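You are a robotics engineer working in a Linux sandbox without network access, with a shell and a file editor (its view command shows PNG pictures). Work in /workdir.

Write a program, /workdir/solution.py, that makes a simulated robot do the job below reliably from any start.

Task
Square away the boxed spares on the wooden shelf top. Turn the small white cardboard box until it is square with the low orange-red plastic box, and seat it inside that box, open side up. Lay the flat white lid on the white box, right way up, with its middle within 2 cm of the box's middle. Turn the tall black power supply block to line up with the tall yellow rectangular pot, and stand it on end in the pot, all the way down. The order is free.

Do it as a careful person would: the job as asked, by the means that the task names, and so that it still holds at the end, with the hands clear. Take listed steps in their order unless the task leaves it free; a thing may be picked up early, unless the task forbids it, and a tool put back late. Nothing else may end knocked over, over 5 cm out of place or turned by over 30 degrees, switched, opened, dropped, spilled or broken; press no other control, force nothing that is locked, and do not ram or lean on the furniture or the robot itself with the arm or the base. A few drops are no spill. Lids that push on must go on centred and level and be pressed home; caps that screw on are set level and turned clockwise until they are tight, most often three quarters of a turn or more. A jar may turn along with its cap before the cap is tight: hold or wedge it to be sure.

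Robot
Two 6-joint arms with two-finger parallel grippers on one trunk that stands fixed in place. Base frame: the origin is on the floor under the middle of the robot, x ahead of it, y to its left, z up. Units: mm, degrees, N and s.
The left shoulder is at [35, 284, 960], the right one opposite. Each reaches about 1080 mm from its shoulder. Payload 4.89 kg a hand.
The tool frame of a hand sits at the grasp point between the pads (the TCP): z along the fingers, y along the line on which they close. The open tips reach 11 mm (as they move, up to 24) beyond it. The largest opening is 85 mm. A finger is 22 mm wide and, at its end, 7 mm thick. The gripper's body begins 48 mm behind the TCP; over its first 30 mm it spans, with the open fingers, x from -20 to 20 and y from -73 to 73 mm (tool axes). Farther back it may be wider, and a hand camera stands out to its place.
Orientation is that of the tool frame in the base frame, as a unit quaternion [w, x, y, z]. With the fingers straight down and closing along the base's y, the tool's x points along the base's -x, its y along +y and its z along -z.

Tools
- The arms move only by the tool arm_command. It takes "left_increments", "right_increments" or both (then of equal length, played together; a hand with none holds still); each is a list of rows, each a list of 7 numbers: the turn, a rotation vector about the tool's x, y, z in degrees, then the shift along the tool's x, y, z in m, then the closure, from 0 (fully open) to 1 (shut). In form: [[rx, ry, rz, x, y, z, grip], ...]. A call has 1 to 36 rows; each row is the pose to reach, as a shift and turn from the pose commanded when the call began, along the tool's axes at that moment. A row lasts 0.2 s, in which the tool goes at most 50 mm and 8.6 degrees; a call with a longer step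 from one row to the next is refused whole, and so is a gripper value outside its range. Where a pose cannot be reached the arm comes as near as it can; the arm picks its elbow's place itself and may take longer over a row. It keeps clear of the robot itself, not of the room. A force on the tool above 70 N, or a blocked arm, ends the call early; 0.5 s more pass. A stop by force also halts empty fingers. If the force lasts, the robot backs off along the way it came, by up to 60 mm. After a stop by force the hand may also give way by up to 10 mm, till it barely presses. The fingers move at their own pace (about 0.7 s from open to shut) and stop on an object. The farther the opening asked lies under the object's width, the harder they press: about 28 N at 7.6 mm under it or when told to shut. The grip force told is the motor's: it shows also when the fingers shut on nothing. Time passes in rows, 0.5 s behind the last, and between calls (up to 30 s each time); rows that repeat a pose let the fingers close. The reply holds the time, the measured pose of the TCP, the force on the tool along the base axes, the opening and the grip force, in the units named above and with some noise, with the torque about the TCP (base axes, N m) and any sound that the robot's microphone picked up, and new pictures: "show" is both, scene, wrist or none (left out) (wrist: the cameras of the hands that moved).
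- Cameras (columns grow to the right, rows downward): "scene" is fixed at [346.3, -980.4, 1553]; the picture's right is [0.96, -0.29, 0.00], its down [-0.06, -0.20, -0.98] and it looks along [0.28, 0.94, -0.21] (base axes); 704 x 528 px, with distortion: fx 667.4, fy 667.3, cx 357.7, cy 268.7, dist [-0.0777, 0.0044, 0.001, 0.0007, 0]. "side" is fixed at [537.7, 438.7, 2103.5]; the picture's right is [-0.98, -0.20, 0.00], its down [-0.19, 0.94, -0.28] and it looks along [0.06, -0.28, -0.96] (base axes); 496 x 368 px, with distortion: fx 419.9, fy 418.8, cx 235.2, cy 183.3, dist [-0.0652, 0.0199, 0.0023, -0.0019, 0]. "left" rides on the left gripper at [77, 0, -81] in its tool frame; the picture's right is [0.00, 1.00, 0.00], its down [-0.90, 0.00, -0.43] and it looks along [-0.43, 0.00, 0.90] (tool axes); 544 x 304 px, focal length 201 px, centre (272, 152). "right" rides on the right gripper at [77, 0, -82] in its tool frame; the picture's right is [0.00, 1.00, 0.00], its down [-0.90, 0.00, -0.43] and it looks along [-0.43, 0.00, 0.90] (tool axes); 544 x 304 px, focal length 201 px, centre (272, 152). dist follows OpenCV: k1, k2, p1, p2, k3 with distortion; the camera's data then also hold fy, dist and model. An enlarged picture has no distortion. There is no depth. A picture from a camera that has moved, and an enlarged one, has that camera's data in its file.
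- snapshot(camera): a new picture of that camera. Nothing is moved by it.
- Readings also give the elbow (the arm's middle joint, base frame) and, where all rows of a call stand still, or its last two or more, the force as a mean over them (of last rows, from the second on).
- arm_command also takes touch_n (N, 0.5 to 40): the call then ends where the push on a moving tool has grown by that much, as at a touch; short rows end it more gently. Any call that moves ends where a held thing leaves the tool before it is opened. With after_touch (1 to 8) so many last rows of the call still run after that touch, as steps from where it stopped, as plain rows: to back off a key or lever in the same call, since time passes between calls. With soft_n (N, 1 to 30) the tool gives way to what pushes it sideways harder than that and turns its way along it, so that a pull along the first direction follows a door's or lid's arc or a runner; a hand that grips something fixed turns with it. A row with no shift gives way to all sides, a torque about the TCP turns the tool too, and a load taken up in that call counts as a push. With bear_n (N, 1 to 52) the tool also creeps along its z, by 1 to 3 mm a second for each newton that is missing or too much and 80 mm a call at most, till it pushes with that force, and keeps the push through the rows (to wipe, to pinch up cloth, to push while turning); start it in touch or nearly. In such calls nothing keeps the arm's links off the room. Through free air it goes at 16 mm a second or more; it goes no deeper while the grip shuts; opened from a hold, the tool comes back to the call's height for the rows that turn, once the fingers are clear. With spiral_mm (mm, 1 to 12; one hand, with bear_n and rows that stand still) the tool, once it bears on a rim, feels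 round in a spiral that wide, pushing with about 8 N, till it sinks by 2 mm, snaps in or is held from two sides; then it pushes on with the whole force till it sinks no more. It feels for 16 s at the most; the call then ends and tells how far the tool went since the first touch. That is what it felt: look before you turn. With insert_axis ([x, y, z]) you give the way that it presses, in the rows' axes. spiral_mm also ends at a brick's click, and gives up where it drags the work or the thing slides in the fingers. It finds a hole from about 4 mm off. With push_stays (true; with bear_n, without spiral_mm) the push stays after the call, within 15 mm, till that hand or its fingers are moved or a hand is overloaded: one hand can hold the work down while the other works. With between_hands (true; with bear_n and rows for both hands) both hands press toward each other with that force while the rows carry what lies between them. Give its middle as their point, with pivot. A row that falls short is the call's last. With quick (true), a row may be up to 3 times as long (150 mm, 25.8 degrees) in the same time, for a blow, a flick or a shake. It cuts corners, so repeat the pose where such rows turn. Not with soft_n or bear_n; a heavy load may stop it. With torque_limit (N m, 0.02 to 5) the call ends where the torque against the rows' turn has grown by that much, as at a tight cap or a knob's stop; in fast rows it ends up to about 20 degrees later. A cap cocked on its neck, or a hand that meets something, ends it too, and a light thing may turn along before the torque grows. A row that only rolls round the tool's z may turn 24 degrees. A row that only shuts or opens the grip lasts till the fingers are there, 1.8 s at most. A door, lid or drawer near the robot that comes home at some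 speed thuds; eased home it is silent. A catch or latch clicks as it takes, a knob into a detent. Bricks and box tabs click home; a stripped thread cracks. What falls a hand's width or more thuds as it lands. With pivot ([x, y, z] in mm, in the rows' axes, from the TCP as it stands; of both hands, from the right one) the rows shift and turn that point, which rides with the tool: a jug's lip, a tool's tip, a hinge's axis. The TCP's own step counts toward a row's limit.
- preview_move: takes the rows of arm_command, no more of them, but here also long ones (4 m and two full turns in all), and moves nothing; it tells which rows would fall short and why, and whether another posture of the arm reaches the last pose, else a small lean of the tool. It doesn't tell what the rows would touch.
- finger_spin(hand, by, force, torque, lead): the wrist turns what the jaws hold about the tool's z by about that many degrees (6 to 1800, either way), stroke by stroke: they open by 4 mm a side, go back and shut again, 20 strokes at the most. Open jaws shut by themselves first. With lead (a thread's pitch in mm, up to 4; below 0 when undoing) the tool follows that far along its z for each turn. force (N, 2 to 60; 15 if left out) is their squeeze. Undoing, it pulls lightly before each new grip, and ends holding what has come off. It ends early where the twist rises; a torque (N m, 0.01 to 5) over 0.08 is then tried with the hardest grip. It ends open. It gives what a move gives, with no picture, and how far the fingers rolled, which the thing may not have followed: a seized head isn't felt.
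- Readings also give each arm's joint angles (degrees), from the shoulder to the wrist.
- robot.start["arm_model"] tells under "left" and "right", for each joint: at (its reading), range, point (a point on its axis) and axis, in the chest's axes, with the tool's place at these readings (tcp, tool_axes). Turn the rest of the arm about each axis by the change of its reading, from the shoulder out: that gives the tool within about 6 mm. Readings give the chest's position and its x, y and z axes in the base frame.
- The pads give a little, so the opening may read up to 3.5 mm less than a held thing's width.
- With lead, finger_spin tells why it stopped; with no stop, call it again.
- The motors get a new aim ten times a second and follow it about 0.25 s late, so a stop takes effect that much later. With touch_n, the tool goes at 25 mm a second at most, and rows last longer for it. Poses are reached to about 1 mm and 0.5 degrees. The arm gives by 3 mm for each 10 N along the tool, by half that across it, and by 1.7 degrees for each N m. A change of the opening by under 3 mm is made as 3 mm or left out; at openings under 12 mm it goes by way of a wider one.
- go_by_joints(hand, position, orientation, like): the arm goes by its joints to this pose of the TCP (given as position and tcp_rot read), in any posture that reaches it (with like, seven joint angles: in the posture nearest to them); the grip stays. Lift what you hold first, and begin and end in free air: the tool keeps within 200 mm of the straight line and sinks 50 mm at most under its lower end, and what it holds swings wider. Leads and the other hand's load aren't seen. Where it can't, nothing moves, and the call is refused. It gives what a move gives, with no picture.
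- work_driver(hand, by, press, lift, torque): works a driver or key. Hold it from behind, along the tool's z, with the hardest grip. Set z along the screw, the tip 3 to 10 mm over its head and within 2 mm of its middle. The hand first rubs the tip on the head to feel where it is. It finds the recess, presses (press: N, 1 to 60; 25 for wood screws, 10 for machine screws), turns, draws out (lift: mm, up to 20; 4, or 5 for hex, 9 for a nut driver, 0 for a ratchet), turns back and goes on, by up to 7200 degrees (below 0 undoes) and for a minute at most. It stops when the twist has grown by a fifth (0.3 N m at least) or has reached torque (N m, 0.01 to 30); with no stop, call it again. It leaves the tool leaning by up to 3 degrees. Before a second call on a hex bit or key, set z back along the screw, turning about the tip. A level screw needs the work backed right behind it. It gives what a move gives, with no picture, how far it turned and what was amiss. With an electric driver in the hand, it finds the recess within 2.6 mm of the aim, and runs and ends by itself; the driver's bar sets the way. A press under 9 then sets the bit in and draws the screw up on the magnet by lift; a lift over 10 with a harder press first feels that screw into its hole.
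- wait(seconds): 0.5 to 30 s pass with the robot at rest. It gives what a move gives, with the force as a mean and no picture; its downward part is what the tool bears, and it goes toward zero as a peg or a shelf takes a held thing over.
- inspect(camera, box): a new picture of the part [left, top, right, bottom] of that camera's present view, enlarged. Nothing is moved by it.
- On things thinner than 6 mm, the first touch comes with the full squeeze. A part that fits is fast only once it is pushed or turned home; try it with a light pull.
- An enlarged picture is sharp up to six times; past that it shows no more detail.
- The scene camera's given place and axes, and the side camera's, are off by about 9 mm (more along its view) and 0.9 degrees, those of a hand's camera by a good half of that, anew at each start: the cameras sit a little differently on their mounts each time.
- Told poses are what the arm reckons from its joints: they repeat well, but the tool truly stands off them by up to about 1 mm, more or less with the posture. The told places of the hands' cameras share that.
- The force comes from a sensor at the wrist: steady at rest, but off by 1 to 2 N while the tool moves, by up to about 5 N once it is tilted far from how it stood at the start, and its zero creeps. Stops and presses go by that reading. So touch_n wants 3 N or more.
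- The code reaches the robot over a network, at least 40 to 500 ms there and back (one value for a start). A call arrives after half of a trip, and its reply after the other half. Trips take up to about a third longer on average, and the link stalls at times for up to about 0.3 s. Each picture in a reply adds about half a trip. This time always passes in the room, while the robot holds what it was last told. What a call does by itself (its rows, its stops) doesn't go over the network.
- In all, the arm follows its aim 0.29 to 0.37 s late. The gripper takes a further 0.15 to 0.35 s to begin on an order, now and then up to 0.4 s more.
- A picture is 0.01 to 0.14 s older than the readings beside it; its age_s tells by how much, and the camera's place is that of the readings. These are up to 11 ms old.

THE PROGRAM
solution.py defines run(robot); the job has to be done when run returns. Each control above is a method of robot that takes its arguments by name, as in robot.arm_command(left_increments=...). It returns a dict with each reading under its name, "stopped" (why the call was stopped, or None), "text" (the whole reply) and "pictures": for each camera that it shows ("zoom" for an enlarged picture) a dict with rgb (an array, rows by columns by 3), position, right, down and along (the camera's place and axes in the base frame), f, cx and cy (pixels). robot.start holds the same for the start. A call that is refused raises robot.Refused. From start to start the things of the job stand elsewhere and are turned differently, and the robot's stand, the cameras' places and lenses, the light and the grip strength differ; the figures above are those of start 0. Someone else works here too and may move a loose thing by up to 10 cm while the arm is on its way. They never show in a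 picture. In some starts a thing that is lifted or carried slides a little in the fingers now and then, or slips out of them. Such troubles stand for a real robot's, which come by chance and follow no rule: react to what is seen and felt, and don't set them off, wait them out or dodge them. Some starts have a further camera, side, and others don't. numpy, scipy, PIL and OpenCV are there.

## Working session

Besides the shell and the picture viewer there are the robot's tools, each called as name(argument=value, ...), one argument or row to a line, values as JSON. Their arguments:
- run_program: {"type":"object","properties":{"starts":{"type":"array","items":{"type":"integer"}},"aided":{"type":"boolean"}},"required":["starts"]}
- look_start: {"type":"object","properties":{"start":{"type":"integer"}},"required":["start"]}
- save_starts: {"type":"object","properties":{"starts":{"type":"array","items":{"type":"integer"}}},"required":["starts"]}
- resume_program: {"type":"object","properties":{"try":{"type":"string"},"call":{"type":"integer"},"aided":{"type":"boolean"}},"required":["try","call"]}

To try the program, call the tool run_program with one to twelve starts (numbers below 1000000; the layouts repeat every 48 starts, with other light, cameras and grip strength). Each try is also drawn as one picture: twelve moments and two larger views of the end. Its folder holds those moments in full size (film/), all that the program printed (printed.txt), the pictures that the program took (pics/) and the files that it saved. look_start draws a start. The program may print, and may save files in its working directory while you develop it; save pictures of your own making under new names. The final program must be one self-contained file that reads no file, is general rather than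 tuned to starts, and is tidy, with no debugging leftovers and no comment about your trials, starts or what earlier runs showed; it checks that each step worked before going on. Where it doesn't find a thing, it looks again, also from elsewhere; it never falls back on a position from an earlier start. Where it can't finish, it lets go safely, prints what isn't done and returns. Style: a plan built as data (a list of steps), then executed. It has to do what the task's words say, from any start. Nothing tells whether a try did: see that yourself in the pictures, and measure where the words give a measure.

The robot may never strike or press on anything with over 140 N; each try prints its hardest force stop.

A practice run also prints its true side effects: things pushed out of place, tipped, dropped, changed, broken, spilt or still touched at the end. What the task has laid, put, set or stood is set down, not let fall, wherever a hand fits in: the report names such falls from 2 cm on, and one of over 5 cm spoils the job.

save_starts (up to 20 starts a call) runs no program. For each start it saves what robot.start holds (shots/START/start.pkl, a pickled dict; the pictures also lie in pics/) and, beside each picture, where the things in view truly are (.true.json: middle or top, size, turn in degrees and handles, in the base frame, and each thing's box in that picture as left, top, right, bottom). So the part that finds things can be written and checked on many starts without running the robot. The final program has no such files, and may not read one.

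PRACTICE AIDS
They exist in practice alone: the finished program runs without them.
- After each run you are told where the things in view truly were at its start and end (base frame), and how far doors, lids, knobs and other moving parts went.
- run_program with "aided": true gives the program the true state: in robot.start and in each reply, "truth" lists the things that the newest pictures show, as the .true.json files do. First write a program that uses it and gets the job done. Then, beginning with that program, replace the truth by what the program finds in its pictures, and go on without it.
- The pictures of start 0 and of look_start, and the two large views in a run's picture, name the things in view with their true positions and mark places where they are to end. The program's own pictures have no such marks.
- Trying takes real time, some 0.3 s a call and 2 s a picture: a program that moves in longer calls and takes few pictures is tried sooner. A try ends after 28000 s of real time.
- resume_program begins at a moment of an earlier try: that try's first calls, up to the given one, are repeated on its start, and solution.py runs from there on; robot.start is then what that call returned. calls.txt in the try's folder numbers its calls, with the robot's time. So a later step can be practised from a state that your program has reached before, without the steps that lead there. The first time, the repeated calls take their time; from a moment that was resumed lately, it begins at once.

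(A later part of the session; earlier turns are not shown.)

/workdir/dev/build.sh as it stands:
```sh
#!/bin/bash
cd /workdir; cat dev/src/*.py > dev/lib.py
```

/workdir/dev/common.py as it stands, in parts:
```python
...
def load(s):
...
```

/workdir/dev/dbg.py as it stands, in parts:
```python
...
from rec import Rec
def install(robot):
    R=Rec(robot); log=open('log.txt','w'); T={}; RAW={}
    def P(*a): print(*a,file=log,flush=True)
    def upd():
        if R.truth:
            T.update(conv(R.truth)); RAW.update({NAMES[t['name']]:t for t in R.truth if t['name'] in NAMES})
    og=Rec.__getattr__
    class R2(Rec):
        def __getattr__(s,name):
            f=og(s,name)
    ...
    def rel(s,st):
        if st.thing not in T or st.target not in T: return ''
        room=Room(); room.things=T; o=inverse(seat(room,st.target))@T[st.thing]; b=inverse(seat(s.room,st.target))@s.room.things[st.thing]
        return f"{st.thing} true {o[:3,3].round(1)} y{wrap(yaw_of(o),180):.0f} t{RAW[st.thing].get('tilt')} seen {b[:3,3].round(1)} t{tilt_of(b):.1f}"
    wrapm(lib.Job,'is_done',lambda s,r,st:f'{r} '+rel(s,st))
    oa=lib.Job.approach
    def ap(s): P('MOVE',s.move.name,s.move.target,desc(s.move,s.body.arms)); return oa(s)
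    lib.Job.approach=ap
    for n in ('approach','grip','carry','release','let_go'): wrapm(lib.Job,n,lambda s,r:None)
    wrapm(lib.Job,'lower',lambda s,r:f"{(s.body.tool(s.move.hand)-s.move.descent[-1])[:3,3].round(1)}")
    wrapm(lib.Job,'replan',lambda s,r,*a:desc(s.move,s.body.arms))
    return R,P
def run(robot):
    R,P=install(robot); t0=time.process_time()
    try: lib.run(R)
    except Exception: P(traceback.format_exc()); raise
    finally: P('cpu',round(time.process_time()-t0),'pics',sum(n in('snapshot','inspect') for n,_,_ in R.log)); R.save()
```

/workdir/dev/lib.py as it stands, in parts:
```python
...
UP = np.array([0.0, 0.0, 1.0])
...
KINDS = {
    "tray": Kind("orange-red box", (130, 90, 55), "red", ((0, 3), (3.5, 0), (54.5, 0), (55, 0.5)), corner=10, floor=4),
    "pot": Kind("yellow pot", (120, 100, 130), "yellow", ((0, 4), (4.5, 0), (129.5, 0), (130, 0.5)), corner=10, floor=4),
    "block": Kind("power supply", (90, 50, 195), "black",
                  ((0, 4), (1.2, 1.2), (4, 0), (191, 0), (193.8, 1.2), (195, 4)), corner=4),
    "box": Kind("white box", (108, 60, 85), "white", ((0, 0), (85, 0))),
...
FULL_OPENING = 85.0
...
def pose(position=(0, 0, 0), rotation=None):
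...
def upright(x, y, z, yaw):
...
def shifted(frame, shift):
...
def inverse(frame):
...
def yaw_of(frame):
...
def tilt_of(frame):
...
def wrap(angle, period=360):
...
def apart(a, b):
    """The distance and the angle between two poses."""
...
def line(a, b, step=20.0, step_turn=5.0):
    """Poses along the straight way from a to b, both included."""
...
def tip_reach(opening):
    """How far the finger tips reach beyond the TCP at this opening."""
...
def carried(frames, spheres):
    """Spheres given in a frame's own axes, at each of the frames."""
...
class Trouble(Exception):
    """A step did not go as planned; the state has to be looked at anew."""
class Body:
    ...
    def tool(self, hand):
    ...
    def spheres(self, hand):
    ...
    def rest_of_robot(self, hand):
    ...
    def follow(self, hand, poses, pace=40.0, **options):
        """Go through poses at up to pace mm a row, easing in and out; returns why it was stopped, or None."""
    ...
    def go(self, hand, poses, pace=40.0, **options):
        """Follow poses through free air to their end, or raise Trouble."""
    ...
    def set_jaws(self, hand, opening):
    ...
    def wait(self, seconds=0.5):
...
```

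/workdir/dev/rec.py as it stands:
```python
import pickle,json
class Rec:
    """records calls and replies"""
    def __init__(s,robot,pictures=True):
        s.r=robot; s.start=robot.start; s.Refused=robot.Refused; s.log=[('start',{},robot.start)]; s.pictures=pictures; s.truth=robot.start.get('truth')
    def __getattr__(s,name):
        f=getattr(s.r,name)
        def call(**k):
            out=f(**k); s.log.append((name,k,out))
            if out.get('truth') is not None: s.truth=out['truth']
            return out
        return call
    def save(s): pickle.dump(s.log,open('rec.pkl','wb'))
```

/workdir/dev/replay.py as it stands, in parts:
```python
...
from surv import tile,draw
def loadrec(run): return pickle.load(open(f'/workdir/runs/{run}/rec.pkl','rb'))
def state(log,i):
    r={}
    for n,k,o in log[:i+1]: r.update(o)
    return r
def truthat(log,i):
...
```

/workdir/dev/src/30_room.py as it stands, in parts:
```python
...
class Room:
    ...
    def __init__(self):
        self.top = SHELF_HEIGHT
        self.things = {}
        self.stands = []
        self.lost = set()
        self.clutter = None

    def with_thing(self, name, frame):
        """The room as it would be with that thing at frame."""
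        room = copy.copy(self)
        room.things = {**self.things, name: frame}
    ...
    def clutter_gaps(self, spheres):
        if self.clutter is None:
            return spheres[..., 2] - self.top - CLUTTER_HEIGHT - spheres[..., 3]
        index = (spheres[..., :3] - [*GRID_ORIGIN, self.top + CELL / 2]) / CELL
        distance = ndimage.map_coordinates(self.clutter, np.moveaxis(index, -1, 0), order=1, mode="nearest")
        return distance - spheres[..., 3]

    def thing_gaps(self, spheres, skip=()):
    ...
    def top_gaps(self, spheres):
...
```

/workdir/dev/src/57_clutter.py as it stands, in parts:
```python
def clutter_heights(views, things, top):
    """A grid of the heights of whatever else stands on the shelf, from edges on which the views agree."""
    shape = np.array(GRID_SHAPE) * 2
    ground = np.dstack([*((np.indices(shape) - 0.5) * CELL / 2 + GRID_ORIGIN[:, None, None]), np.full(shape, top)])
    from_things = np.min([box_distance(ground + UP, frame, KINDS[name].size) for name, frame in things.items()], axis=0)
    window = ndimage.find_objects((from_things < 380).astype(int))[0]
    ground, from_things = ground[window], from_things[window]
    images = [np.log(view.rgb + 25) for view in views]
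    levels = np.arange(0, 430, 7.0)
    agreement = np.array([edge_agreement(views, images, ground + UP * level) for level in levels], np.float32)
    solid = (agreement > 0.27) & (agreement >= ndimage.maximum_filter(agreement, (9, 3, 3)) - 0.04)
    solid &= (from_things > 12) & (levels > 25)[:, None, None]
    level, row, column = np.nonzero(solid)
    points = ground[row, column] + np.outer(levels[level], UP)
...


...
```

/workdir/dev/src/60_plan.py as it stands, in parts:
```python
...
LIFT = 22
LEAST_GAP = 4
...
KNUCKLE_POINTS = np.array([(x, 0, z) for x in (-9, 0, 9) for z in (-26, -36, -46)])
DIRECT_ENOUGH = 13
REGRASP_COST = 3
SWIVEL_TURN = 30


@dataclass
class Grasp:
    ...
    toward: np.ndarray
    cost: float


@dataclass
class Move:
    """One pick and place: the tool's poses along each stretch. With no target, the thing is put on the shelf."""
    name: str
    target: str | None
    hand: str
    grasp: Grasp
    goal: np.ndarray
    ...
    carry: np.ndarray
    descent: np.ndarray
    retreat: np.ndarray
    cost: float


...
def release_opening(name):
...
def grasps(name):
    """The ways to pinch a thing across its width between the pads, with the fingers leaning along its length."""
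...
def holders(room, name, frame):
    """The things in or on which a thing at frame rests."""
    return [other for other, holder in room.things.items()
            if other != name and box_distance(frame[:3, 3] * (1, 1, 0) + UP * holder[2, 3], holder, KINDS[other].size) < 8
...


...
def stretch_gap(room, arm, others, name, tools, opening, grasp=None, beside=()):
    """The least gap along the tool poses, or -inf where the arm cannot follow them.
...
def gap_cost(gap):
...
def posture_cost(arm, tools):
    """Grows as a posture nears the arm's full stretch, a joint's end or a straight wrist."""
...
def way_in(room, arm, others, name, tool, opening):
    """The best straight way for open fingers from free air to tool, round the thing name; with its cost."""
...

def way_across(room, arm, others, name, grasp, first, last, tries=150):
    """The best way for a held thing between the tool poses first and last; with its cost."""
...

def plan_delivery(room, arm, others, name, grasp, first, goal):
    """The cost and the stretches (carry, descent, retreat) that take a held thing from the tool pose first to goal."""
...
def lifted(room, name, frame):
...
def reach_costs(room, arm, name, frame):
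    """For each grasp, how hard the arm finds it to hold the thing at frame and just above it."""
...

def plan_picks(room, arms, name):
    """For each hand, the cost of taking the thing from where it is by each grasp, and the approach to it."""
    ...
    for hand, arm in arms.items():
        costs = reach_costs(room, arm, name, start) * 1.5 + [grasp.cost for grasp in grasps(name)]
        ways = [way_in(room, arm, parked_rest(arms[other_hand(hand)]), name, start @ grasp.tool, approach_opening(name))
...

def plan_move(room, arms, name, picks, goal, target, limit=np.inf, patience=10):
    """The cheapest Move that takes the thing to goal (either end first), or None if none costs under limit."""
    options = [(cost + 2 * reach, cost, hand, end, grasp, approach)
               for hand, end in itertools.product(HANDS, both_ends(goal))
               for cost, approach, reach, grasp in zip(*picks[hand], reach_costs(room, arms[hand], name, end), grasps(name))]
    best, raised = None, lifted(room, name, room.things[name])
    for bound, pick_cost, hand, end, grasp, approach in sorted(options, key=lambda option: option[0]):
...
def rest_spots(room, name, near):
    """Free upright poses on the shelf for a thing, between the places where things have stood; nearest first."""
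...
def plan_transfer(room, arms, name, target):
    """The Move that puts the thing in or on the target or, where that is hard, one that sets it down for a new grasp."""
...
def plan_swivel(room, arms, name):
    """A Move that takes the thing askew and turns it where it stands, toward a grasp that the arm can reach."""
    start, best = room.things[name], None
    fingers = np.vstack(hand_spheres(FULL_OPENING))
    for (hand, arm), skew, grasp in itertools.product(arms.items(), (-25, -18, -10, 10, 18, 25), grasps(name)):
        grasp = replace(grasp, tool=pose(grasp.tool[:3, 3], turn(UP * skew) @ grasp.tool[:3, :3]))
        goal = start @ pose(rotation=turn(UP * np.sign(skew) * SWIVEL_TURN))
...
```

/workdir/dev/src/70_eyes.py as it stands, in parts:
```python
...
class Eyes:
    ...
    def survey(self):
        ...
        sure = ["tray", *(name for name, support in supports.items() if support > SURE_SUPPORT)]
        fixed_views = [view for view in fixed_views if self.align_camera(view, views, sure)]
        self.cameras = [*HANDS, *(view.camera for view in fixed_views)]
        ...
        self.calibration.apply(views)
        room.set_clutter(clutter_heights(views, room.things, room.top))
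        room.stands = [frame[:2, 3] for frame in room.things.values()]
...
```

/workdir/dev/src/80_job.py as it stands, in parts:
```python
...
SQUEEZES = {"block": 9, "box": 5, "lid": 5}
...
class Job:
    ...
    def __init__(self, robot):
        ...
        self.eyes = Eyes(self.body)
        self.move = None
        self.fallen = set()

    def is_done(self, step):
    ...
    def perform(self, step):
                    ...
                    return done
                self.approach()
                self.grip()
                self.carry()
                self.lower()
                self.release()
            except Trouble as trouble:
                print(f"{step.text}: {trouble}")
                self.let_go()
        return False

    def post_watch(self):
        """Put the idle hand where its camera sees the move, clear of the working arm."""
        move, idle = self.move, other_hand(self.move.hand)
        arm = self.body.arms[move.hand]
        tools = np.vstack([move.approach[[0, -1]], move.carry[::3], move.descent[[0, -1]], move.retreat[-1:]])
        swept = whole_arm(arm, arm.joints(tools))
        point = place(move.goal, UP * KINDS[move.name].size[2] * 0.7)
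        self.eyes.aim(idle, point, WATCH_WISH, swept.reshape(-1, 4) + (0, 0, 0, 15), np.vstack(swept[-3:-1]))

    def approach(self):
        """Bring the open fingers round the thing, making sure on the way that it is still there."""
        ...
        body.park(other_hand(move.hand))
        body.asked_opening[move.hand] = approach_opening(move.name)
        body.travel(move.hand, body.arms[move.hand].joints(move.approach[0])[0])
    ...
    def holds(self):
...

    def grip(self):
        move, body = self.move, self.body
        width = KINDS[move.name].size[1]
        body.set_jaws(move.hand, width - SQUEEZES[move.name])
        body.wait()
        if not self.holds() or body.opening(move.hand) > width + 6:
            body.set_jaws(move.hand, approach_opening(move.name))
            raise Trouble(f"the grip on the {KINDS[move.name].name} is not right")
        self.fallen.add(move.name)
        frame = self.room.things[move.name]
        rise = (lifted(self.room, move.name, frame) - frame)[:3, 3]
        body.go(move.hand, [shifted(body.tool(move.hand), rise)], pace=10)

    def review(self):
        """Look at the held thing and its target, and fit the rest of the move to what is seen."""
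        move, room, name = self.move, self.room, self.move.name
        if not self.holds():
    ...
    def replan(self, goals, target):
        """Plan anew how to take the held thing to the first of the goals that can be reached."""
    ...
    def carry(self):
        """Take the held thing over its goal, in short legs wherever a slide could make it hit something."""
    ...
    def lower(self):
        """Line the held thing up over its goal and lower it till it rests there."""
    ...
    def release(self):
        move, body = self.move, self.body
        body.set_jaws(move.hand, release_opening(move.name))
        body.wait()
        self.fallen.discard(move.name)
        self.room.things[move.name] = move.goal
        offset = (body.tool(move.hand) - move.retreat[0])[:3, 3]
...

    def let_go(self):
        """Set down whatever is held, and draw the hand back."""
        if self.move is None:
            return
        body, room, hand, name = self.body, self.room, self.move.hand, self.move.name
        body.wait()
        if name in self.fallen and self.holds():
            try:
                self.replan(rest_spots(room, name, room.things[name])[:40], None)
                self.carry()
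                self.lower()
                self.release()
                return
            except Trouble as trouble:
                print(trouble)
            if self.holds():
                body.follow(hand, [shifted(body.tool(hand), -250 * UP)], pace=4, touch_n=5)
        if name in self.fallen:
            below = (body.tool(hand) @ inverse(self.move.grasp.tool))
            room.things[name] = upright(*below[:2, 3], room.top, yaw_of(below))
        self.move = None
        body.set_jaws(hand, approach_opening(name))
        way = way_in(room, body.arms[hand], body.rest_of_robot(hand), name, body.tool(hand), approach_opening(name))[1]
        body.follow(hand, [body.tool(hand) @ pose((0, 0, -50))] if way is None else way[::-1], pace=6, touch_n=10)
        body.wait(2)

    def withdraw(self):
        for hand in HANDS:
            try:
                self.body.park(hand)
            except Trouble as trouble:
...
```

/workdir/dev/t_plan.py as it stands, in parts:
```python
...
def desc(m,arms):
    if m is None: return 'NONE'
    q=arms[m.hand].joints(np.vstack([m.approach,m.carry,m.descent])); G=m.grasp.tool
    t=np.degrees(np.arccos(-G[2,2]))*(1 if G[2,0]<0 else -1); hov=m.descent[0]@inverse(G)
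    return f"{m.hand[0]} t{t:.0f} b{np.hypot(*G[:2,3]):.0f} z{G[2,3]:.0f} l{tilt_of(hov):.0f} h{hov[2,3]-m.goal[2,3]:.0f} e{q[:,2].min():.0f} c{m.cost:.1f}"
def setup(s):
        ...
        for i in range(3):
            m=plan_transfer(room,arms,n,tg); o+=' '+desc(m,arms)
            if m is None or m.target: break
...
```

```bash
cd /workdir/dev; python - <<'EOF'
p='src/30_room.py'; s=open(p).read()
s=s.replace('''        self.clutter = None

''','''        self.clutter = None
        self.clutter_allowance = 0
        self.shunned = []

''',1)
s=s.replace("        return distance - spheres[..., 3]\n","        return distance + self.clutter_allowance - spheres[..., 3]\n")
open(p,'w').write(s)

p='src/60_plan.py'; s=open(p).read()
s=s.replace('''    """One pick and place: the tool's poses along each stretch. With no target, the thing is put on the shelf."""''',
'''    """One pick and place: the tool's poses along each stretch.

    With no target, the thing is put on the shelf; with no descent, it is turned there without being lifted.
    """''')
s=s.replace("    descent: np.ndarray\n","    descent: np.ndarray | None\n")
s=s.replace('''    cost: float


def approach_opening''','''    cost: float

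    def openings(self):
        """The jaws' opening on the way in and on the way out."""
        if self.descent is None:
            return FULL_OPENING, FULL_OPENING
        return approach_opening(self.name), release_opening(self.name)


def approach_opening''')
s=s.replace('''def plan_picks(room, arms, name):''','''def pinch_costs(room, name):
    """The cost of each grasp on the thing as it lies; the tips must pinch nothing else, and failed grasps cost more."""
    width = KINDS[name].size[1]
    tools = room.things[name] @ np.array([grasp.tool for grasp in grasps(name)])
    tips = carried(tools, np.array([(x, y, tip_reach(width), 0) for x in (-11, 11) for y in (3 - width / 2, width / 2 - 3)]))
    clear = np.minimum(room.thing_gaps(tips, [name]), room.top_gaps(tips)).min(axis=1) > 1
    failures = [sum(max(apart(tool, failed)) < 14 for failed in room.shunned) for tool in tools]
    return np.where(clear, [grasp.cost for grasp in grasps(name)], np.inf) + 4 * np.array(failures)


def plan_picks(room, arms, name):''')
s=s.replace("costs = reach_costs(room, arm, name, start) * 1.5 + [grasp.cost for grasp in grasps(name)]","costs = 1.5 * reach_costs(room, arm, name, start) + pinch_costs(room, name)")
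s=s.replace("limit=np.inf, patience=10):","limit=np.inf, patience=20):")
s=s.replace('''    options = [(cost + 2 * reach, cost, hand''','''    start = room.things[name]
    options = [(cost + 2 * reach + apart(start, end)[1] / 200, cost, hand''')
s=s.replace("best, raised = None, lifted(room, name, room.things[name])","best, raised = None, lifted(room, name, start)")
s=s.replace("SWIVEL_TURN = 30\n","SWIVEL_TURN = 30\nCLUTTER_ALLOWANCES = (0, 8, 16, 24)\n")
s=s.replace('''    start, best = room.things[name], None
    fingers =''','''    start, best = room.things[name], None
    if tilt_of(start) > 2 or holders(room, name, start):
        return None
    fingers =''')
s+='''

def plan_next_move(room, arms, name, target):
    """The next Move toward putting the thing in or on the target, as far from the clutter as can be; or None."""
    for planner in (lambda: plan_transfer(room, arms, name, target), lambda: plan_swivel(room, arms, name)):
        for room.clutter_allowance in CLUTTER_ALLOWANCES:
            move = planner()
            if move:
                return move
    room.clutter_allowance = 0
    return None
'''
open(p,'w').write(s)

p='src/80_job.py'; s=open(p).read()
s=s.replace('''                self.approach()
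                self.grip()
                self.carry()
                self.lower()
                self.release()
            except Trouble as trouble:
                print(f"{step.text}: {trouble}")
''','''                self.approach()
                self.grip()
                if self.move.descent is None:
                    self.body.go(self.move.hand, self.move.carry, pace=8, touch_n=25)
                else:
                    self.lift()
                    self.carry()
                    self.lower()
                self.release()
            except Trouble as trouble:
                print(f"{step.text}: {trouble}")
''')
s=s.replace('''        tools = np.vstack([move.approach[[0, -1]], move.carry[::3], move.descent[[0, -1]], move.retreat[-1:]])
''','''        tools = np.vstack([move.approach[[0, -1]], move.retreat[-1:], move.carry[::3], move.carry[-1:], move.retreat[:1]])
''').replace("np.vstack(swept[-3:-1]))","np.vstack(swept[-2:]))")
s=s.replace("body.asked_opening[move.hand] = approach_opening(move.name)","body.asked_opening[move.hand] = move.openings()[0]")
a=s.index('    def grip('); b=s.index('    def review(')
s=s[:a]+'''    def grip(self):
        move, body = self.move, self.body
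        width = KINDS[move.name].size[1]
        body.set_jaws(move.hand, width - SQUEEZES[move.name])
        body.wait()
        if not self.holds() or move.descent is not None and body.opening(move.hand) > width + 6:
            raise Trouble(f"the grip on the {KINDS[move.name].name} is not right")

    def lift(self):
        move, body = self.move, self.body
        self.lifted.add(move.name)
        frame = self.room.things[move.name]
        rise = (lifted(self.room, move.name, frame) - frame)[:3, 3]
        body.go(move.hand, [shifted(body.tool(move.hand), rise)], pace=10)

'''+s[b:]
s=s.replace("body.set_jaws(move.hand, release_opening(move.name))","body.set_jaws(move.hand, move.openings()[1])")
a=s.index('    def let_go('); b=s.index('    def withdraw(')
s=s[:a]+'''    def let_go(self):
        """Set down whatever is held, and draw the hand back."""
        if self.move is None:
            return
        body, room, hand, name = self.body, self.room, self.move.hand, self.move.name
        room.shunned.append(self.move.approach[-1])
        body.wait()
        if self.aloft and self.holds():
            try:
                self.replan(rest_spots(room, name, room.things[name])[:40], None)
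                self.carry()
                self.lower()
                self.release()
                return
            except Trouble as trouble:
                print(trouble)
            if self.holds():
                body.follow(hand, [shifted(body.tool(hand), -250 * UP)], pace=4, touch_n=5)
        if self.aloft:
            below = body.tool(hand) @ inverse(self.move.grasp.tool)
            room.things[name] = upright(*below[:2, 3], room.top, yaw_of(below))
            self.fallen.add(name)
        opening = self.move.openings()[0]
        self.move, self.aloft = None, False
        body.set_jaws(hand, opening)
        way = way_in(room, body.arms[hand], body.rest_of_robot(hand), name, body.tool(hand), opening)[1]
        body.follow(hand, [body.tool(hand) @ pose((0, 0, -50))] if way is None else way[::-1], pace=6, touch_n=10)
        body.wait(2)

'''+s[b:]
s=s.replace("        self.lifted.add(move.name)\n","        self.aloft = True\n")
s=s.replace("        self.fallen.discard(move.name)\n","        self.aloft = False\n        self.fallen.discard(move.name)\n")
s=s.replace("        self.move = None\n        self.fallen = set()","        self.move = None\n        self.aloft = False\n        self.fallen = set()")
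open(p,'w').write(s)

s=open('rec.py').read()
s='''import pickle
class Rec:
    """records calls and replies"""
    def __init__(s,robot):
        s.r=robot; s.start=robot.start; s.Refused=robot.Refused; s.log=['start']; s.truth=robot.start.get('truth')
        s.f=open('rec.pkl','wb'); pickle.dump(('start',{},robot.start),s.f)
    def __getattr__(s,name):
        f=getattr(s.r,name)
        def call(**k):
            out=f(**k); s.log.append(name); pickle.dump((name,k,out),s.f); s.f.flush()
            if out.get('truth') is not None: s.truth=out['truth']
            return out
        return call
'''
open('rec.py','w').write(s)
s=open('dbg.py').read()
s=s.replace("sum(n in('snapshot','inspect') for n,_,_ in R.log)); R.save()","sum(n in('snapshot','inspect') for n in R.log),'rss',__import__('resource').getrusage(0).ru_maxrss//1024)")
s=s.replace("('approach','grip','carry'","('approach','grip','lift','carry'")
s=s.replace("P('MOVE',s.move.name,s.move.target,desc(s.move,s.body.arms))","P('MOVE',s.move.name,s.move.target,desc(s.move,s.body.arms),'allow',s.room.clutter_allowance)")
open('dbg.py','w').write(s)
s=open('t_plan.py').read()
s=s.replace("    if m is None: return 'NONE'\n","    if m is None: return 'NONE'\n    if m.descent is None: return f'swivel {m.hand} c{m.cost:.1f}'\n").replace("m=plan_transfer(","m=plan_next_move(")
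open('t_plan.py','w').write(s)
s=open('replay.py').read()
s=s.replace("def loadrec(run): return pickle.load(open(f'/workdir/runs/{run}/rec.pkl','rb'))","""def loadrec(run):
    f=open(f'/workdir/runs/{run}/rec.pkl','rb'); o=[]
    try:
        while True: o.append(pickle.load(f))
    except EOFError: return o[0] if isinstance(o[0],list) else o""")
open('replay.py','w').write(s)
EOF
./build.sh; python t_plan.py 1 2 8 9 15 34; rm -rf ../runs/012_*/pics ../runs/009_*/pics
```

```text
 1 | l t60 b18 z183 l0 h22 e49 c4.5 [0,60]=> r t85 b20 z164 l0 h154 e46 c5.4 | r t35 b0 z79 l0 h79 e34 c1.6 | r t45 b6 z24 l0 h36 e27 c6.4 2.8
 2 | l t60 b18 z183 l0 h22 e41 c4.3 [0,20]=> r t45 b0 z183 l6 h159 e23 c6.6 | l t35 b0 z79 l0 h79 e25 c2.6 | l t25 b2 z25 l0 h36 e28 c3.2 6.5
 8 | swivel right c5.8 [0,30]=> r t65 b26 z160 l6 h159 e23 c11.4 | r t25 b0 z79 l0 h79 e28 c1.4 | l t40 b4 z25 l0 h36 e23 c5.6 3.2
 9 | r t80 b22 z164 l0 h154 e32 c6.1 | l t15 b0 z78 l0 h79 e31 c1.2 | l t15 b4 z24 l0 h36 e36 c2.0 1.1
15 | r t20 b0 z175 l0 h22 e30 c1.0 [0,20]=> l t70 b24 z164 l0 h154 e32 c5.9 | l t-20 b0 z79 l0 h79 e30 c1.5 | l t-15 b4 z24 l0 h36 e31 c2.4 3.0
34 | l t45 b0 z183 l0 h22 e25 c7.9 [297,80]=> r t85 b20 z171 l0 h154 e32 c5.9 | r t25 b0 z79 l0 h79 e34 c1.4 | l t25 b2 z25 l0 h36 e32 c2.7 5.9
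```

run_program(
  starts=[5,8,9,20,23,24,31],
  aided=true,
)

```text
start 5: the program ran to its end; ended at 321 s after 332 calls; force stops 0; side effects: none; picture: runs/013_start5/film.png
truly, at the start (base frame, mm): small box middle [595.0, 198.0, 1142.0], turned -55.0 degrees; orange case top [758.0, 77.0, 1104.0], turned -122.0 degrees; small box lid middle [605.0, 358.0, 1105.0], turned 15.0 degrees; spare power supply middle [829.0, -121.0, 1197.0], turned -55.0 degrees; yellow case top [910.0, -3.0, 1104.0], turned -45.0 degrees
truly, at the end (base frame, mm): small box middle [758.0, 77.0, 1146.0], turned 57.0 degrees; orange case top [758.0, 77.0, 1104.0], turned -122.0 degrees; small box lid middle [759.0, 77.0, 1186.0], turned 58.0 degrees; spare power supply middle [910.0, -3.0, 1201.0], turned -44.0 degrees; yellow case top [910.0, -3.0, 1104.0], turned -45.0 degrees
seat the white box in the orange-red box: no way to put the white box down as it is held
lay the lid on the white box: the white lid has slipped out

start 8: the program ran to its end; ended at 305 s after 285 calls; force stops 0; side effects: none; picture: runs/013_start8/film.png
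truly, at the start (base frame, mm): small box middle [625.0, 157.0, 1142.0], turned 97.0 degrees; orange case top [718.0, 13.0, 1104.0], turned 50.0 degrees; small box lid middle [634.0, 357.0, 1105.0], turned 15.0 degrees; spare power supply middle [882.0, -184.0, 1197.0], turned 12.0 degrees; yellow case top [945.0, -38.0, 1104.0], turned -45.0 degrees; plastic box middle [718.0, 13.0, 1127.0], turned 50.0 degrees
truly, at the end (base frame, mm): small box middle [718.0, 13.0, 1146.0], turned 49.0 degrees; orange case top [719.0, 13.0, 1104.0], turned 49.0 degrees; small box lid middle [718.0, 13.0, 1186.0], turned 49.0 degrees; spare power supply middle [944.0, -37.0, 1201.0], turned -44.0 degrees; yellow case top [945.0, -38.0, 1104.0], turned -45.0 degrees

start 9: the program ran to its end; ended at 254 s after 256 calls; force stops 0; side effects: none; picture: runs/013_start9/film.png
truly, at the start (base frame, mm): small box middle [786.0, 146.0, 1142.0], turned 137.0 degrees; orange case top [684.0, -21.0, 1104.0], turned -8.0 degrees; small box lid middle [643.0, 332.0, 1105.0], turned 15.0 degrees; spare power supply middle [788.0, -131.0, 1197.0], turned 144.0 degrees; yellow case top [910.0, -3.0, 1104.0], turned -45.0 degrees; plastic box middle [684.0, -21.0, 1127.0], turned -8.0 degrees
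truly, at the end (base frame, mm): small box middle [684.0, -21.0, 1146.0], turned 172.0 degrees; orange case top [684.0, -20.0, 1104.0], turned -8.0 degrees; small box lid middle [684.0, -20.0, 1186.0], turned -8.0 degrees; spare power supply middle [910.0, -3.0, 1201.0], turned 135.0 degrees; yellow case top [909.0, -3.0, 1104.0], turned -45.0 degrees

start 20: the program ran to its end; ended at 305 s after 329 calls; force stops 0; side effects: none; picture: runs/013_start20/film.png
truly, at the start (base frame, mm): small box middle [578.0, 212.0, 1142.0], turned 76.0 degrees; orange case top [721.0, 79.0, 1104.0], turned 180.0 degrees; small box lid middle [598.0, 477.0, 1105.0], turned 15.0 degrees; spare power supply middle [822.0, -109.0, 1197.0], turned -102.0 degrees; yellow case top [910.0, 68.0, 1104.0], turned -45.0 degrees
truly, at the end (base frame, mm): small box middle [720.0, 79.0, 1146.0], turned -1.0 degrees; orange case top [720.0, 79.0, 1104.0], turned 180.0 degrees; small box lid middle [720.0, 79.0, 1186.0], turned -1.0 degrees; spare power supply middle [908.0, 67.0, 1201.0], turned -45.0 degrees; yellow case top [910.0, 68.0, 1104.0], turned -45.0 degrees
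lay the lid on the white box: the left hand did not get there: stopped in row 8 (left hand): the held thing left the tool; the commanded pose is now the measured one

start 23: the program ran to its end; ended at 389 s after 350 calls; force stops 0; side effects: none; picture: runs/013_start23/film.png
truly, at the start (base frame, mm): small box middle [572.0, 169.0, 1142.0], turned -36.0 degrees; orange case top [696.0, 6.0, 1104.0], turned -141.0 degrees; small box lid middle [563.0, 382.0, 1105.0], turned 15.0 degrees; spare power supply middle [856.0, -127.0, 1197.0], turned -117.0 degrees; yellow case top [910.0, -3.0, 1104.0], turned -45.0 degrees; plastic box middle [696.0, 6.0, 1127.0], turned -141.0 degrees
truly, at the end (base frame, mm): small box middle [695.0, 7.0, 1146.0], turned 39.0 degrees; orange case top [696.0, 6.0, 1104.0], turned -141.0 degrees; small box lid middle [696.0, 7.0, 1186.0], turned 39.0 degrees; spare power supply middle [909.0, -2.0, 1201.0], turned -45.0 degrees; yellow case top [910.0, -3.0, 1104.0], turned -45.0 degrees
stand the power supply in the yellow pot: the right hand did not get there: stopped in row 6 (right hand): the held thing left the tool; the commanded pose is now the measured one
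lay the lid on the white box: the white lid is not seen where it was

start 24: the program ran to its end; ended at 352 s after 256 calls; force stops 0; side effects: none; picture: runs/013_start24/film.png
truly, at the start (base frame, mm): small box middle [590.0, 141.0, 1142.0], turned 95.0 degrees; orange case top [824.0, 51.0, 1104.0], turned -88.0 degrees; small box lid middle [573.0, 328.0, 1105.0], turned 15.0 degrees; spare power supply middle [844.0, -199.0, 1197.0], turned 100.0 degrees; yellow case top [945.0, -38.0, 1104.0], turned -45.0 degrees
truly, at the end (base frame, mm): small box middle [824.0, 51.0, 1146.0], turned 93.0 degrees; orange case top [824.0, 51.0, 1104.0], turned -88.0 degrees; small box lid middle [824.0, 51.0, 1186.0], turned 93.0 degrees; spare power supply middle [944.0, -38.0, 1201.0], turned 135.0 degrees; yellow case top [945.0, -38.0, 1104.0], turned -45.0 degrees

start 31: the program ran to its end; ended at 290 s after 284 calls; force stops 0; side effects: none; picture: runs/013_start31/film.png
truly, at the start (base frame, mm): small box middle [531.0, -339.0, 1142.0], turned 58.0 degrees; orange case top [505.0, -505.0, 1104.0], turned -87.0 degrees; small box lid middle [739.0, -210.0, 1105.0], turned -30.0 degrees; spare power supply middle [372.0, -730.0, 1197.0], turned -106.0 degrees; yellow case top [540.0, -702.0, 1104.0], turned 81.0 degrees; plastic box middle [505.0, -505.0, 1127.0], turned -87.0 degrees
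truly, at the end (base frame, mm): small box middle [505.0, -505.0, 1146.0], turned 93.0 degrees; orange case top [505.0, -505.0, 1104.0], turned -87.0 degrees; small box lid middle [506.0, -504.0, 1186.0], turned -87.0 degrees; spare power supply middle [540.0, -701.0, 1201.0], turned -99.0 degrees; yellow case top [540.0, -702.0, 1104.0], turned 81.0 degrees; plastic box middle [505.0, -505.0, 1127.0], turned -87.0 degrees; storage pot middle [540.0, -702.0, 1165.0], turned 81.0 degrees
```

```bash
cd /workdir; cat > dev/brief.sh <<'EOF'
#!/bin/bash
for d in "$@"; do echo "== $d"; awk '/survey top/{f=1} f' $d/log.txt | grep -E "MOVE|TROUBLE|search|replan|stop|lower|failed|cpu|Error|survey|confirm \['|follow_held False|slid ([4-9]|[1-9][0-9])\." | grep -v "changed by as much" | sed -E 's/\(([-0-9. ]+) y([-0-9.]+) t[0-9.]+\/[0-9]+\)/(\1)/g' | cut -c1-${W:-170}; done
EOF
chmod +x dev/brief.sh; dev/brief.sh runs/013_start5 runs/013_start23 runs/013_start8 runs/013_start20
```

```text
== runs/013_start5
#47 survey top 1099.9 t=80.1
MOVE block pot r t85 b20 z164 l0 h154 e34 c5.4 allow 0
#104 follow_held True lrsd block s0.33/258.0 d2.1(11.9 10.4 4.8) pot s0.89/226.0 d0.8(-0.2 0.7 -1.0) -> (0.3 -0.6 0.0) slid 4.0 0.3
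#111 lower [ 0.3 -0.4  0.7]
MOVE box tray l t45 b0 z78 l0 h65 e16 c9.5 allow 0
#182 follow_held True lrsd box s0.81/217.0 d0.7(0.4 0.3 1.4) tray s0.70/199.0 d0.7(1.2 -0.4 0.9) -> (0.4 0.3 1.4) slid 5.0 2.9
#183 replan TROUBLE no way to put the white box down as it is held
#183 carry TROUBLE no way to put the white box down as it is held
#184 replan l t43 b1 z83 l0 h22 e41 c9.5
#196 lower [-0.4 -0.3  0.9]
MOVE box tray r t35 b0 z79 l0 h79 e36 c3.4 allow 0
#251 lower [-0.8 -0.1 -0.1]
MOVE lid box r t45 b6 z24 l0 h36 e32 c4.9 allow 0
#300 carry TROUBLE the white lid has slipped out
#308 confirm ['lid'] lrsd box s0.83/183.0 d0.6(1.0 0.7 1.1) lid s0.00/0.0 d28.3(0.4 -0.6 -81.3)
#310 confirm ['lid']  lid s0.00/0.0 d28.3(0.4 -0.6 -81.4)
#314 search lid 0.78 (-0.4 -0.5 1.6)
cpu 38 pics 231 rss 298
== runs/013_start23
#49 survey top 1099.7 t=87.4
MOVE block pot r t75 b24 z164 l0 h154 e29 c6.9 allow 0
     #76 stop stopped in row 6 (right hand): the held thing left the tool; the commanded 
#76 carry TROUBLE the right hand did not get there: stopped in row 6 (right hand): the held thing left the tool; the commanded pose is now the measured one
MOVE block pot r t75 b20 z181 l0 h154 e21 c7.8 allow 0
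#147 lower [-0.1  0.   1.8]
MOVE box tray l t35 b0 z79 l0 h79 e32 c1.7 allow 0
#226 lower [-0.1  0.6  0.1]
MOVE lid box l t30 b0 z25 l0 h36 e34 c2.9 allow 0
#245 confirm ['lid'] lsd lid s0.13/171.0 d1.9(78.3 21.1 0.5)
#245 approach TROUBLE the white lid is not seen where it was
#254 confirm ['lid'] lrsdd box s0.93/136.0 d0.6(1.2 -0.8 1.0) lid s0.17/187.0 d1.7(80.1 21.4 0.6)
#260 confirm ['lid'] lrsd lid s0.17/256.0 d1.8(78.4 20.7 0.5)
#264 search lid 0.95 (1.1 -0.1 -0.4)
MOVE lid box l t30 b0 z25 l0 h36 e34 c3.0 allow 0
#329 lower [-0.5  0.   2.7]
cpu 32 pics 245 rss 303
== runs/013_start8
#49 survey top 1099.4 t=79.2
MOVE block None swivel right c6.2 allow 0
#78 confirm ['block'] lrsdd pot s0.84/353.0 d0.7(0.4 -0.4 -1.0) block s0.25/428.0 d1.1(-21.4 -2.2 0.9)
#84 confirm ['block'] lrsd block s0.40/488.0 d1.1(-14.2 -2.1 1.0)
#88 search block 0.47 (7.0 -0.1 -0.2)
MOVE block pot r t85 b20 z164 l0 h154 e22 c7.1 allow 0
#149 lower [-0.6  0.3  1.1]
MOVE box tray r t25 b0 z79 l0 h79 e27 c1.4 allow 0
#211 lower [-0.8  0.2  0.4]
MOVE lid box l t40 b4 z25 l0 h36 e24 c5.4 allow 0
#264 lower [-0.4 -0.4  2.1]
cpu 33 pics 197 rss 311
== runs/013_start20
#51 survey top 1100.0 t=79.4
MOVE block pot r t85 b20 z164 l6 h159 e30 c7.2 allow 0
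#120 follow_held True lrsd block s0.36/147.0 d3.0(11.8 10.9 0.9) pot s0.76/231.0 d0.6(-0.1 -0.5 -1.7) -> (-0.5 -1.9 -0.8) slid 6.0 2.0
#120 lower [-0.6 -1.   7.8]
MOVE box tray l t10 b0 z78 l0 h79 e28 c1.3 allow 0
#190 lower [-0.3 -0.  -0.5]
MOVE lid box l t10 b4 z24 l0 h36 e34 c2.0 allow 0
     #225 stop stopped in row 8 (left hand): the held thing left the tool; the commanded p
#225 carry TROUBLE the left hand did not get there: stopped in row 8 (left hand): the held thing left the tool; the commanded pose is now the measured one
#235 confirm ['lid'] lrssdd box s0.89/131.0 d0.7(0.8 -0.1 0.3) lid s0.11/245.0 d1.8(9.8 -41.4 0.4)
#241 confirm ['lid'] lrsd lid s0.09/256.0 d1.8(9.8 -42.0 0.4)
#245 search lid 0.96 (0.2 -0.5 0.4)
MOVE lid box l t10 b4 z24 l0 h36 e34 c1.8 allow 0
#310 lower [0.4 0.3 3.4]
cpu 32 pics 232 rss 315
```

```bash
cd /workdir; for s in $(ls shots | sort -n); do ls shots/$s/pics | grep -q side || echo -n "$s "; done; echo; ls shots | wc -l; dev/brief.sh runs/013_start9 runs/013_start24 runs/013_start31; cat runs/013_*/log.txt | grep "confirm \[\]" | grep -oE "(box|lid|block|pot|tray) s[0-9.]+" | sort | awk '{k=$1; if(c[k]++<4) printf "%s %s; ",$1,$2}'
```

```text
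36
== runs/013_start9
#48 survey top 1100.1 t=81.0
MOVE block pot r t80 b22 z164 l0 h154 e33 c6.0 allow 0
#105 lower [-0.1 -0.2  0.8]
MOVE box tray l t55 b30 z77 l0 h79 e83 c11.2 allow 0
#164 lower [-0.1 -0.2  0.2]
MOVE lid box l t15 b4 z24 l0 h36 e35 c2.0 allow 0
#235 lower [-0.1  0.3  2.5]
cpu 30 pics 180 rss 297
== runs/013_start24
#49 survey top 1100.2 t=93.5
MOVE block pot r t85 b20 z164 l0 h154 e22 c7.0 allow 0
#114 lower [0.6 0.2 0.7]
MOVE box tray l t45 b0 z78 l0 h65 e18 c12.7 allow 16
#177 lower [-0.7 -0.2 -0.8]
MOVE lid box l t-45 b6 z24 l0 h36 e22 c12.2 allow 8
#235 lower [-0.4 -0.5  3.2]
cpu 58 pics 179 rss 306
== runs/013_start31
#41 survey top 1100.4 t=72.3
MOVE block pot r t-15 b0 z173 l0 h154 e32 c1.3 allow 0
#106 lower [0.2 0.4 1.3]
MOVE box tray r t0 b0 z76 l0 h79 e76 c0.7 allow 0
#161 lower [-0.2  0.3 -0.9]
MOVE lid box r t0 b0 z22 l0 h36 e37 c1.5 allow 0
#264 lower [-0.1  0.5  5.8]
cpu 32 pics 203 rss 279
block s0.60; block s0.60; block s0.61; block s0.64; box s0.42; box s0.46; box s0.50; box s0.67; lid s0.75; lid s0.76; lid s0.77; lid s0.80; pot s0.63; pot s0.65; pot s0.67; pot s0.74; tray s0.70; tray s0.72; tray s0.73; tray s0.74; 
```

View /workdir/runs/013_start8/film.png

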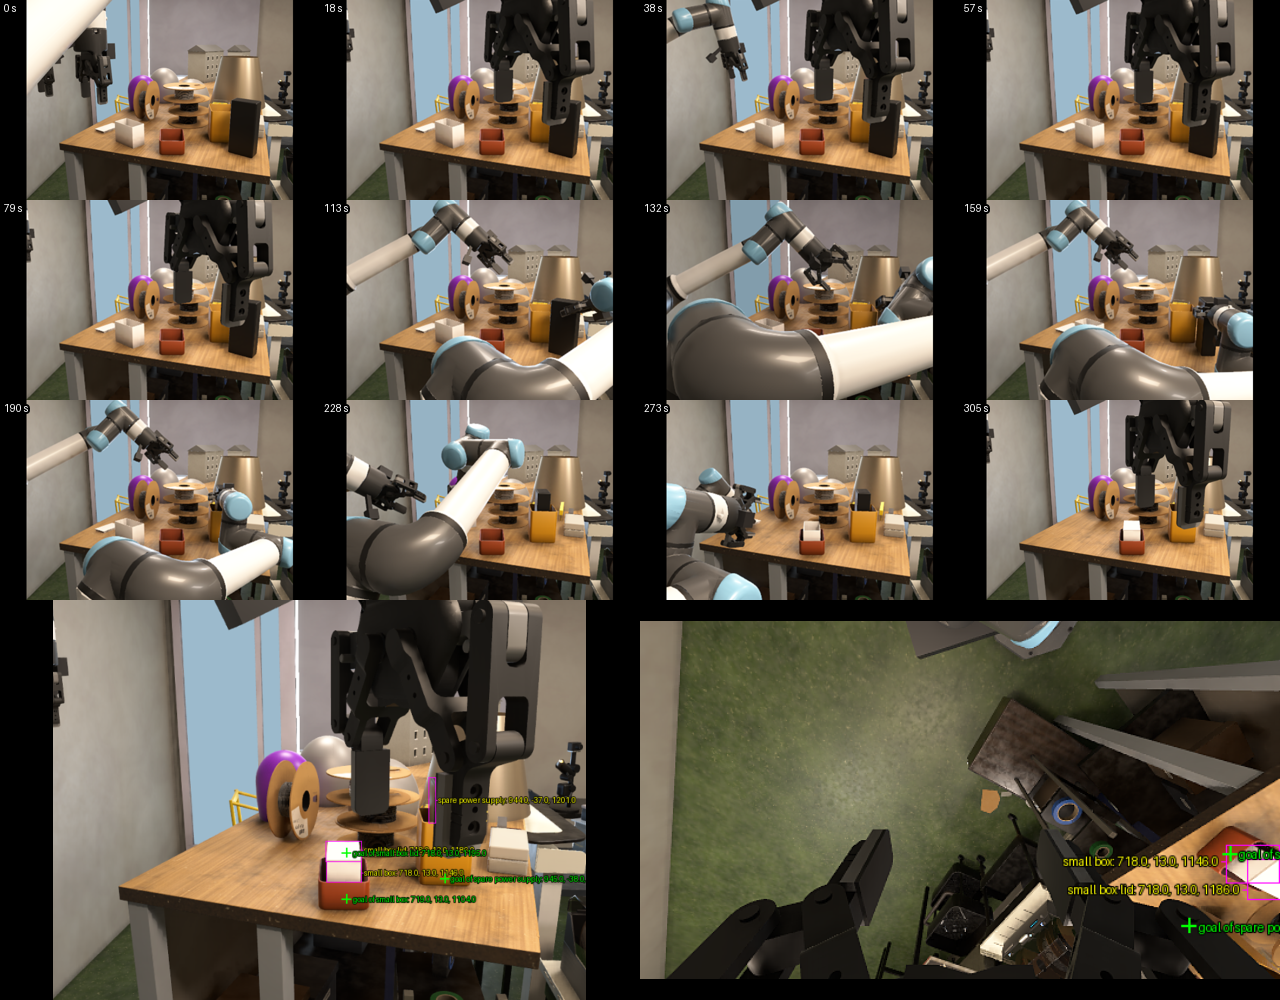

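```bash
cd /workdir/dev; python - <<'EOF'
p='src/60_plan.py'; s=open(p).read()
a=s.index('def way_across('); b=s.index('def plan_delivery(')
s=s[:a]+'''def carry_routes(start, end, count=150):
    """Routes for a held thing, as lists of its poses: straight, staying low at first, and round about."""
    low, high = sorted((start[2, 3], end[2, 3]))
    swing = wrap(yaw_of(end) - yaw_of(start))

    def via(share, level, turned, offset=(0, 0)):
        return upright(*(start + share * (end - start))[:2, 3] + offset, level, yaw_of(start) + turned)

    yield [start, end]
    for share, extra in itertools.product((0, 0.15, 0.3, 0.45, 0.6), (0, 12, 24)):
        for turned in (share + 0.25, 1):
            yield [start, via(share, start[2, 3], share * swing), via(share + 0.1, high + extra, turned * swing), end]
    random = np.random.default_rng(0)
    for index, spread in enumerate(np.linspace(0, 1, count)):
        change = swing - 360 * np.sign(swing) * (index % 4 == 3 and abs(swing) > 90)
        yield [start, *(via(share, max(low, high + random.uniform(-120, 130) * spread ** 0.5),
                            change * np.clip(share + random.normal(0, 0.5 * spread), 0, 1), random.normal(0, 110 * spread, 2))
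                        for share in sorted(random.uniform(0, 1, 2) ** 2)), end]


def route_cost(room, stops):
    """Grows with a route's length, and with how far a thing could fall along it."""
    cost = 0
    for a, b in zip(stops, stops[1:]):
        distance, angle = apart(a, b)
        height = (a + b)[2, 3] / 2 - room.top - LIFT
        cost += max(distance, 1.5 * angle) / 200 + height * np.linalg.norm((b - a)[:2, 3]) / 15000
    return cost


def way_across(room, arm, others, name, grasp, first, last):
    """The best way for a held thing between the tool poses first and last; with its cost."""
    routes = carry_routes(first @ inverse(grasp.tool), last @ inverse(grasp.tool))
    own_gap = stretch_gap(room, arm, others, name, first[None], KINDS[name].size[1], grasp)
    best = np.inf, None
    for cost, stops in sorted(((route_cost(room, stops), stops) for stops in routes), key=lambda route: route[0]):
        if cost >= best[0]:
            break
        tools = np.vstack([line(a, b, step=15)[1:] for a, b in zip(stops, stops[1:])]) @ grasp.tool
        cost += posture_cost(arm, tools).max() / 2
        if cost < best[0]:
            gap = stretch_gap(room, arm, others, name, tools, KINDS[name].size[1], grasp)
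            cost += gap_cost(max(gap, LEAST_GAP) if gap > own_gap - 0.5 > -10 else gap)
            best = min(best, (cost, tools), key=lambda option: option[0])
    return best


'''+s[b:]
s=s.replace("DIRECT_ENOUGH = 13","DIRECT_ENOUGH = 14")
open(p,'w').write(s)

p='src/57_clutter.py'; s=open(p).read()
s=s.replace('''def clutter_heights(views, things, top):
    """A grid of the heights of whatever else stands on the shelf, from edges on which the views agree."""''','''def clutter_heights(views, things, top):
    """A grid of the heights of what stands on the shelf besides the (name, pose) things, from edges the views agree on."""''').replace("things.items()","things")
open(p,'w').write(s)
p='src/70_eyes.py'; s=open(p).read()
s=s.replace("        fixed_views = [view for view in fixed_views if self.align","        first_seen = [(name, room.things[name]) for name in sure]\n        fixed_views = [view for view in fixed_views if self.align")
s=s.replace("clutter_heights(views, room.things, room.top)","clutter_heights(views, [*room.things.items(), *first_seen], room.top)")
open(p,'w').write(s)
s=open('dbg.py').read()
s=s.replace("def install(robot):\n","NO_SIDE=False\ndef install(robot):\n    if NO_SIDE: robot.start['pictures'].pop('side',None)\n")
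open('dbg.py','w').write(s)
EOF
./build.sh; python - <<'EOF'
from t_plan import *
for s in (3,6,13,31):
    d,room,arms=setup(s)
    for n,tg in (('block','pot'),('box','tray'),('lid','box')):
        t=time.time(); m=plan_next_move(room,arms,n,tg); print(s,desc(m,arms),round(time.time()-t,1),((m.carry@inverse(m.grasp.tool))[::2,2,3]-1100).round().astype(int).tolist()); room.things[n]=m.goal
EOF
rm -rf ../runs/013_*/pics
```

```text
3 r t85 b20 z164 l0 h154 e34 c7.4 1.4 [22, 49, 76, 104, 131, 158, 158, 158, 158, 158, 158]
3 l t15 b0 z78 l0 h79 e34 c3.5 1.1 [37, 67, 78, 90, 102, 114, 107, 101, 95, 89, 83]
3 l t15 b4 z24 l0 h36 e38 c2.3 0.5 [22, 22, 22, 22, 22, 22, 49, 76, 103, 117, 117, 117, 117, 117, 117]
6 r t85 b20 z164 l0 h154 e34 c6.2 2.2 [36, 65, 94, 123, 151, 166, 166, 166, 163, 158]
6 l t-20 b0 z79 l0 h79 e36 c1.5 0.7 [22, 22, 22, 22, 31, 48, 66, 83, 83, 83, 83, 83, 83, 83]
6 l t15 b4 z24 l0 h36 e31 c2.7 0.5 [22, 22, 22, 22, 22, 22, 22, 22, 22, 49, 76, 102, 129, 126, 124, 121, 118]
13 r t85 b20 z164 l0 h154 e42 c5.9 1.2 [36, 63, 91, 118, 146, 152, 158, 158, 158, 158]
13 l t5 b0 z77 l0 h79 e30 c1.2 0.4 [22, 31, 48, 66, 83, 83, 83, 83, 83, 83]
13 l t5 b2 z23 l0 h36 e36 c1.8 0.4 [22, 22, 22, 22, 22, 22, 49, 76, 103, 117, 117, 117, 117, 117, 117]
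31 r t-15 b0 z173 l0 h154 e33 c1.8 2.5 [36, 63, 91, 118, 146, 152, 158, 158, 158, 158]
31 r t0 b0 z76 l0 h79 e75 c0.9 0.5 [22, 46, 71, 83, 83, 83, 83, 83, 83]
31 r t0 b0 z22 l0 h36 e46 c1.5 1.1 [22, 22, 22, 22, 22, 22, 22, 22, 36, 63, 90, 117, 117, 117, 117, 117]
```

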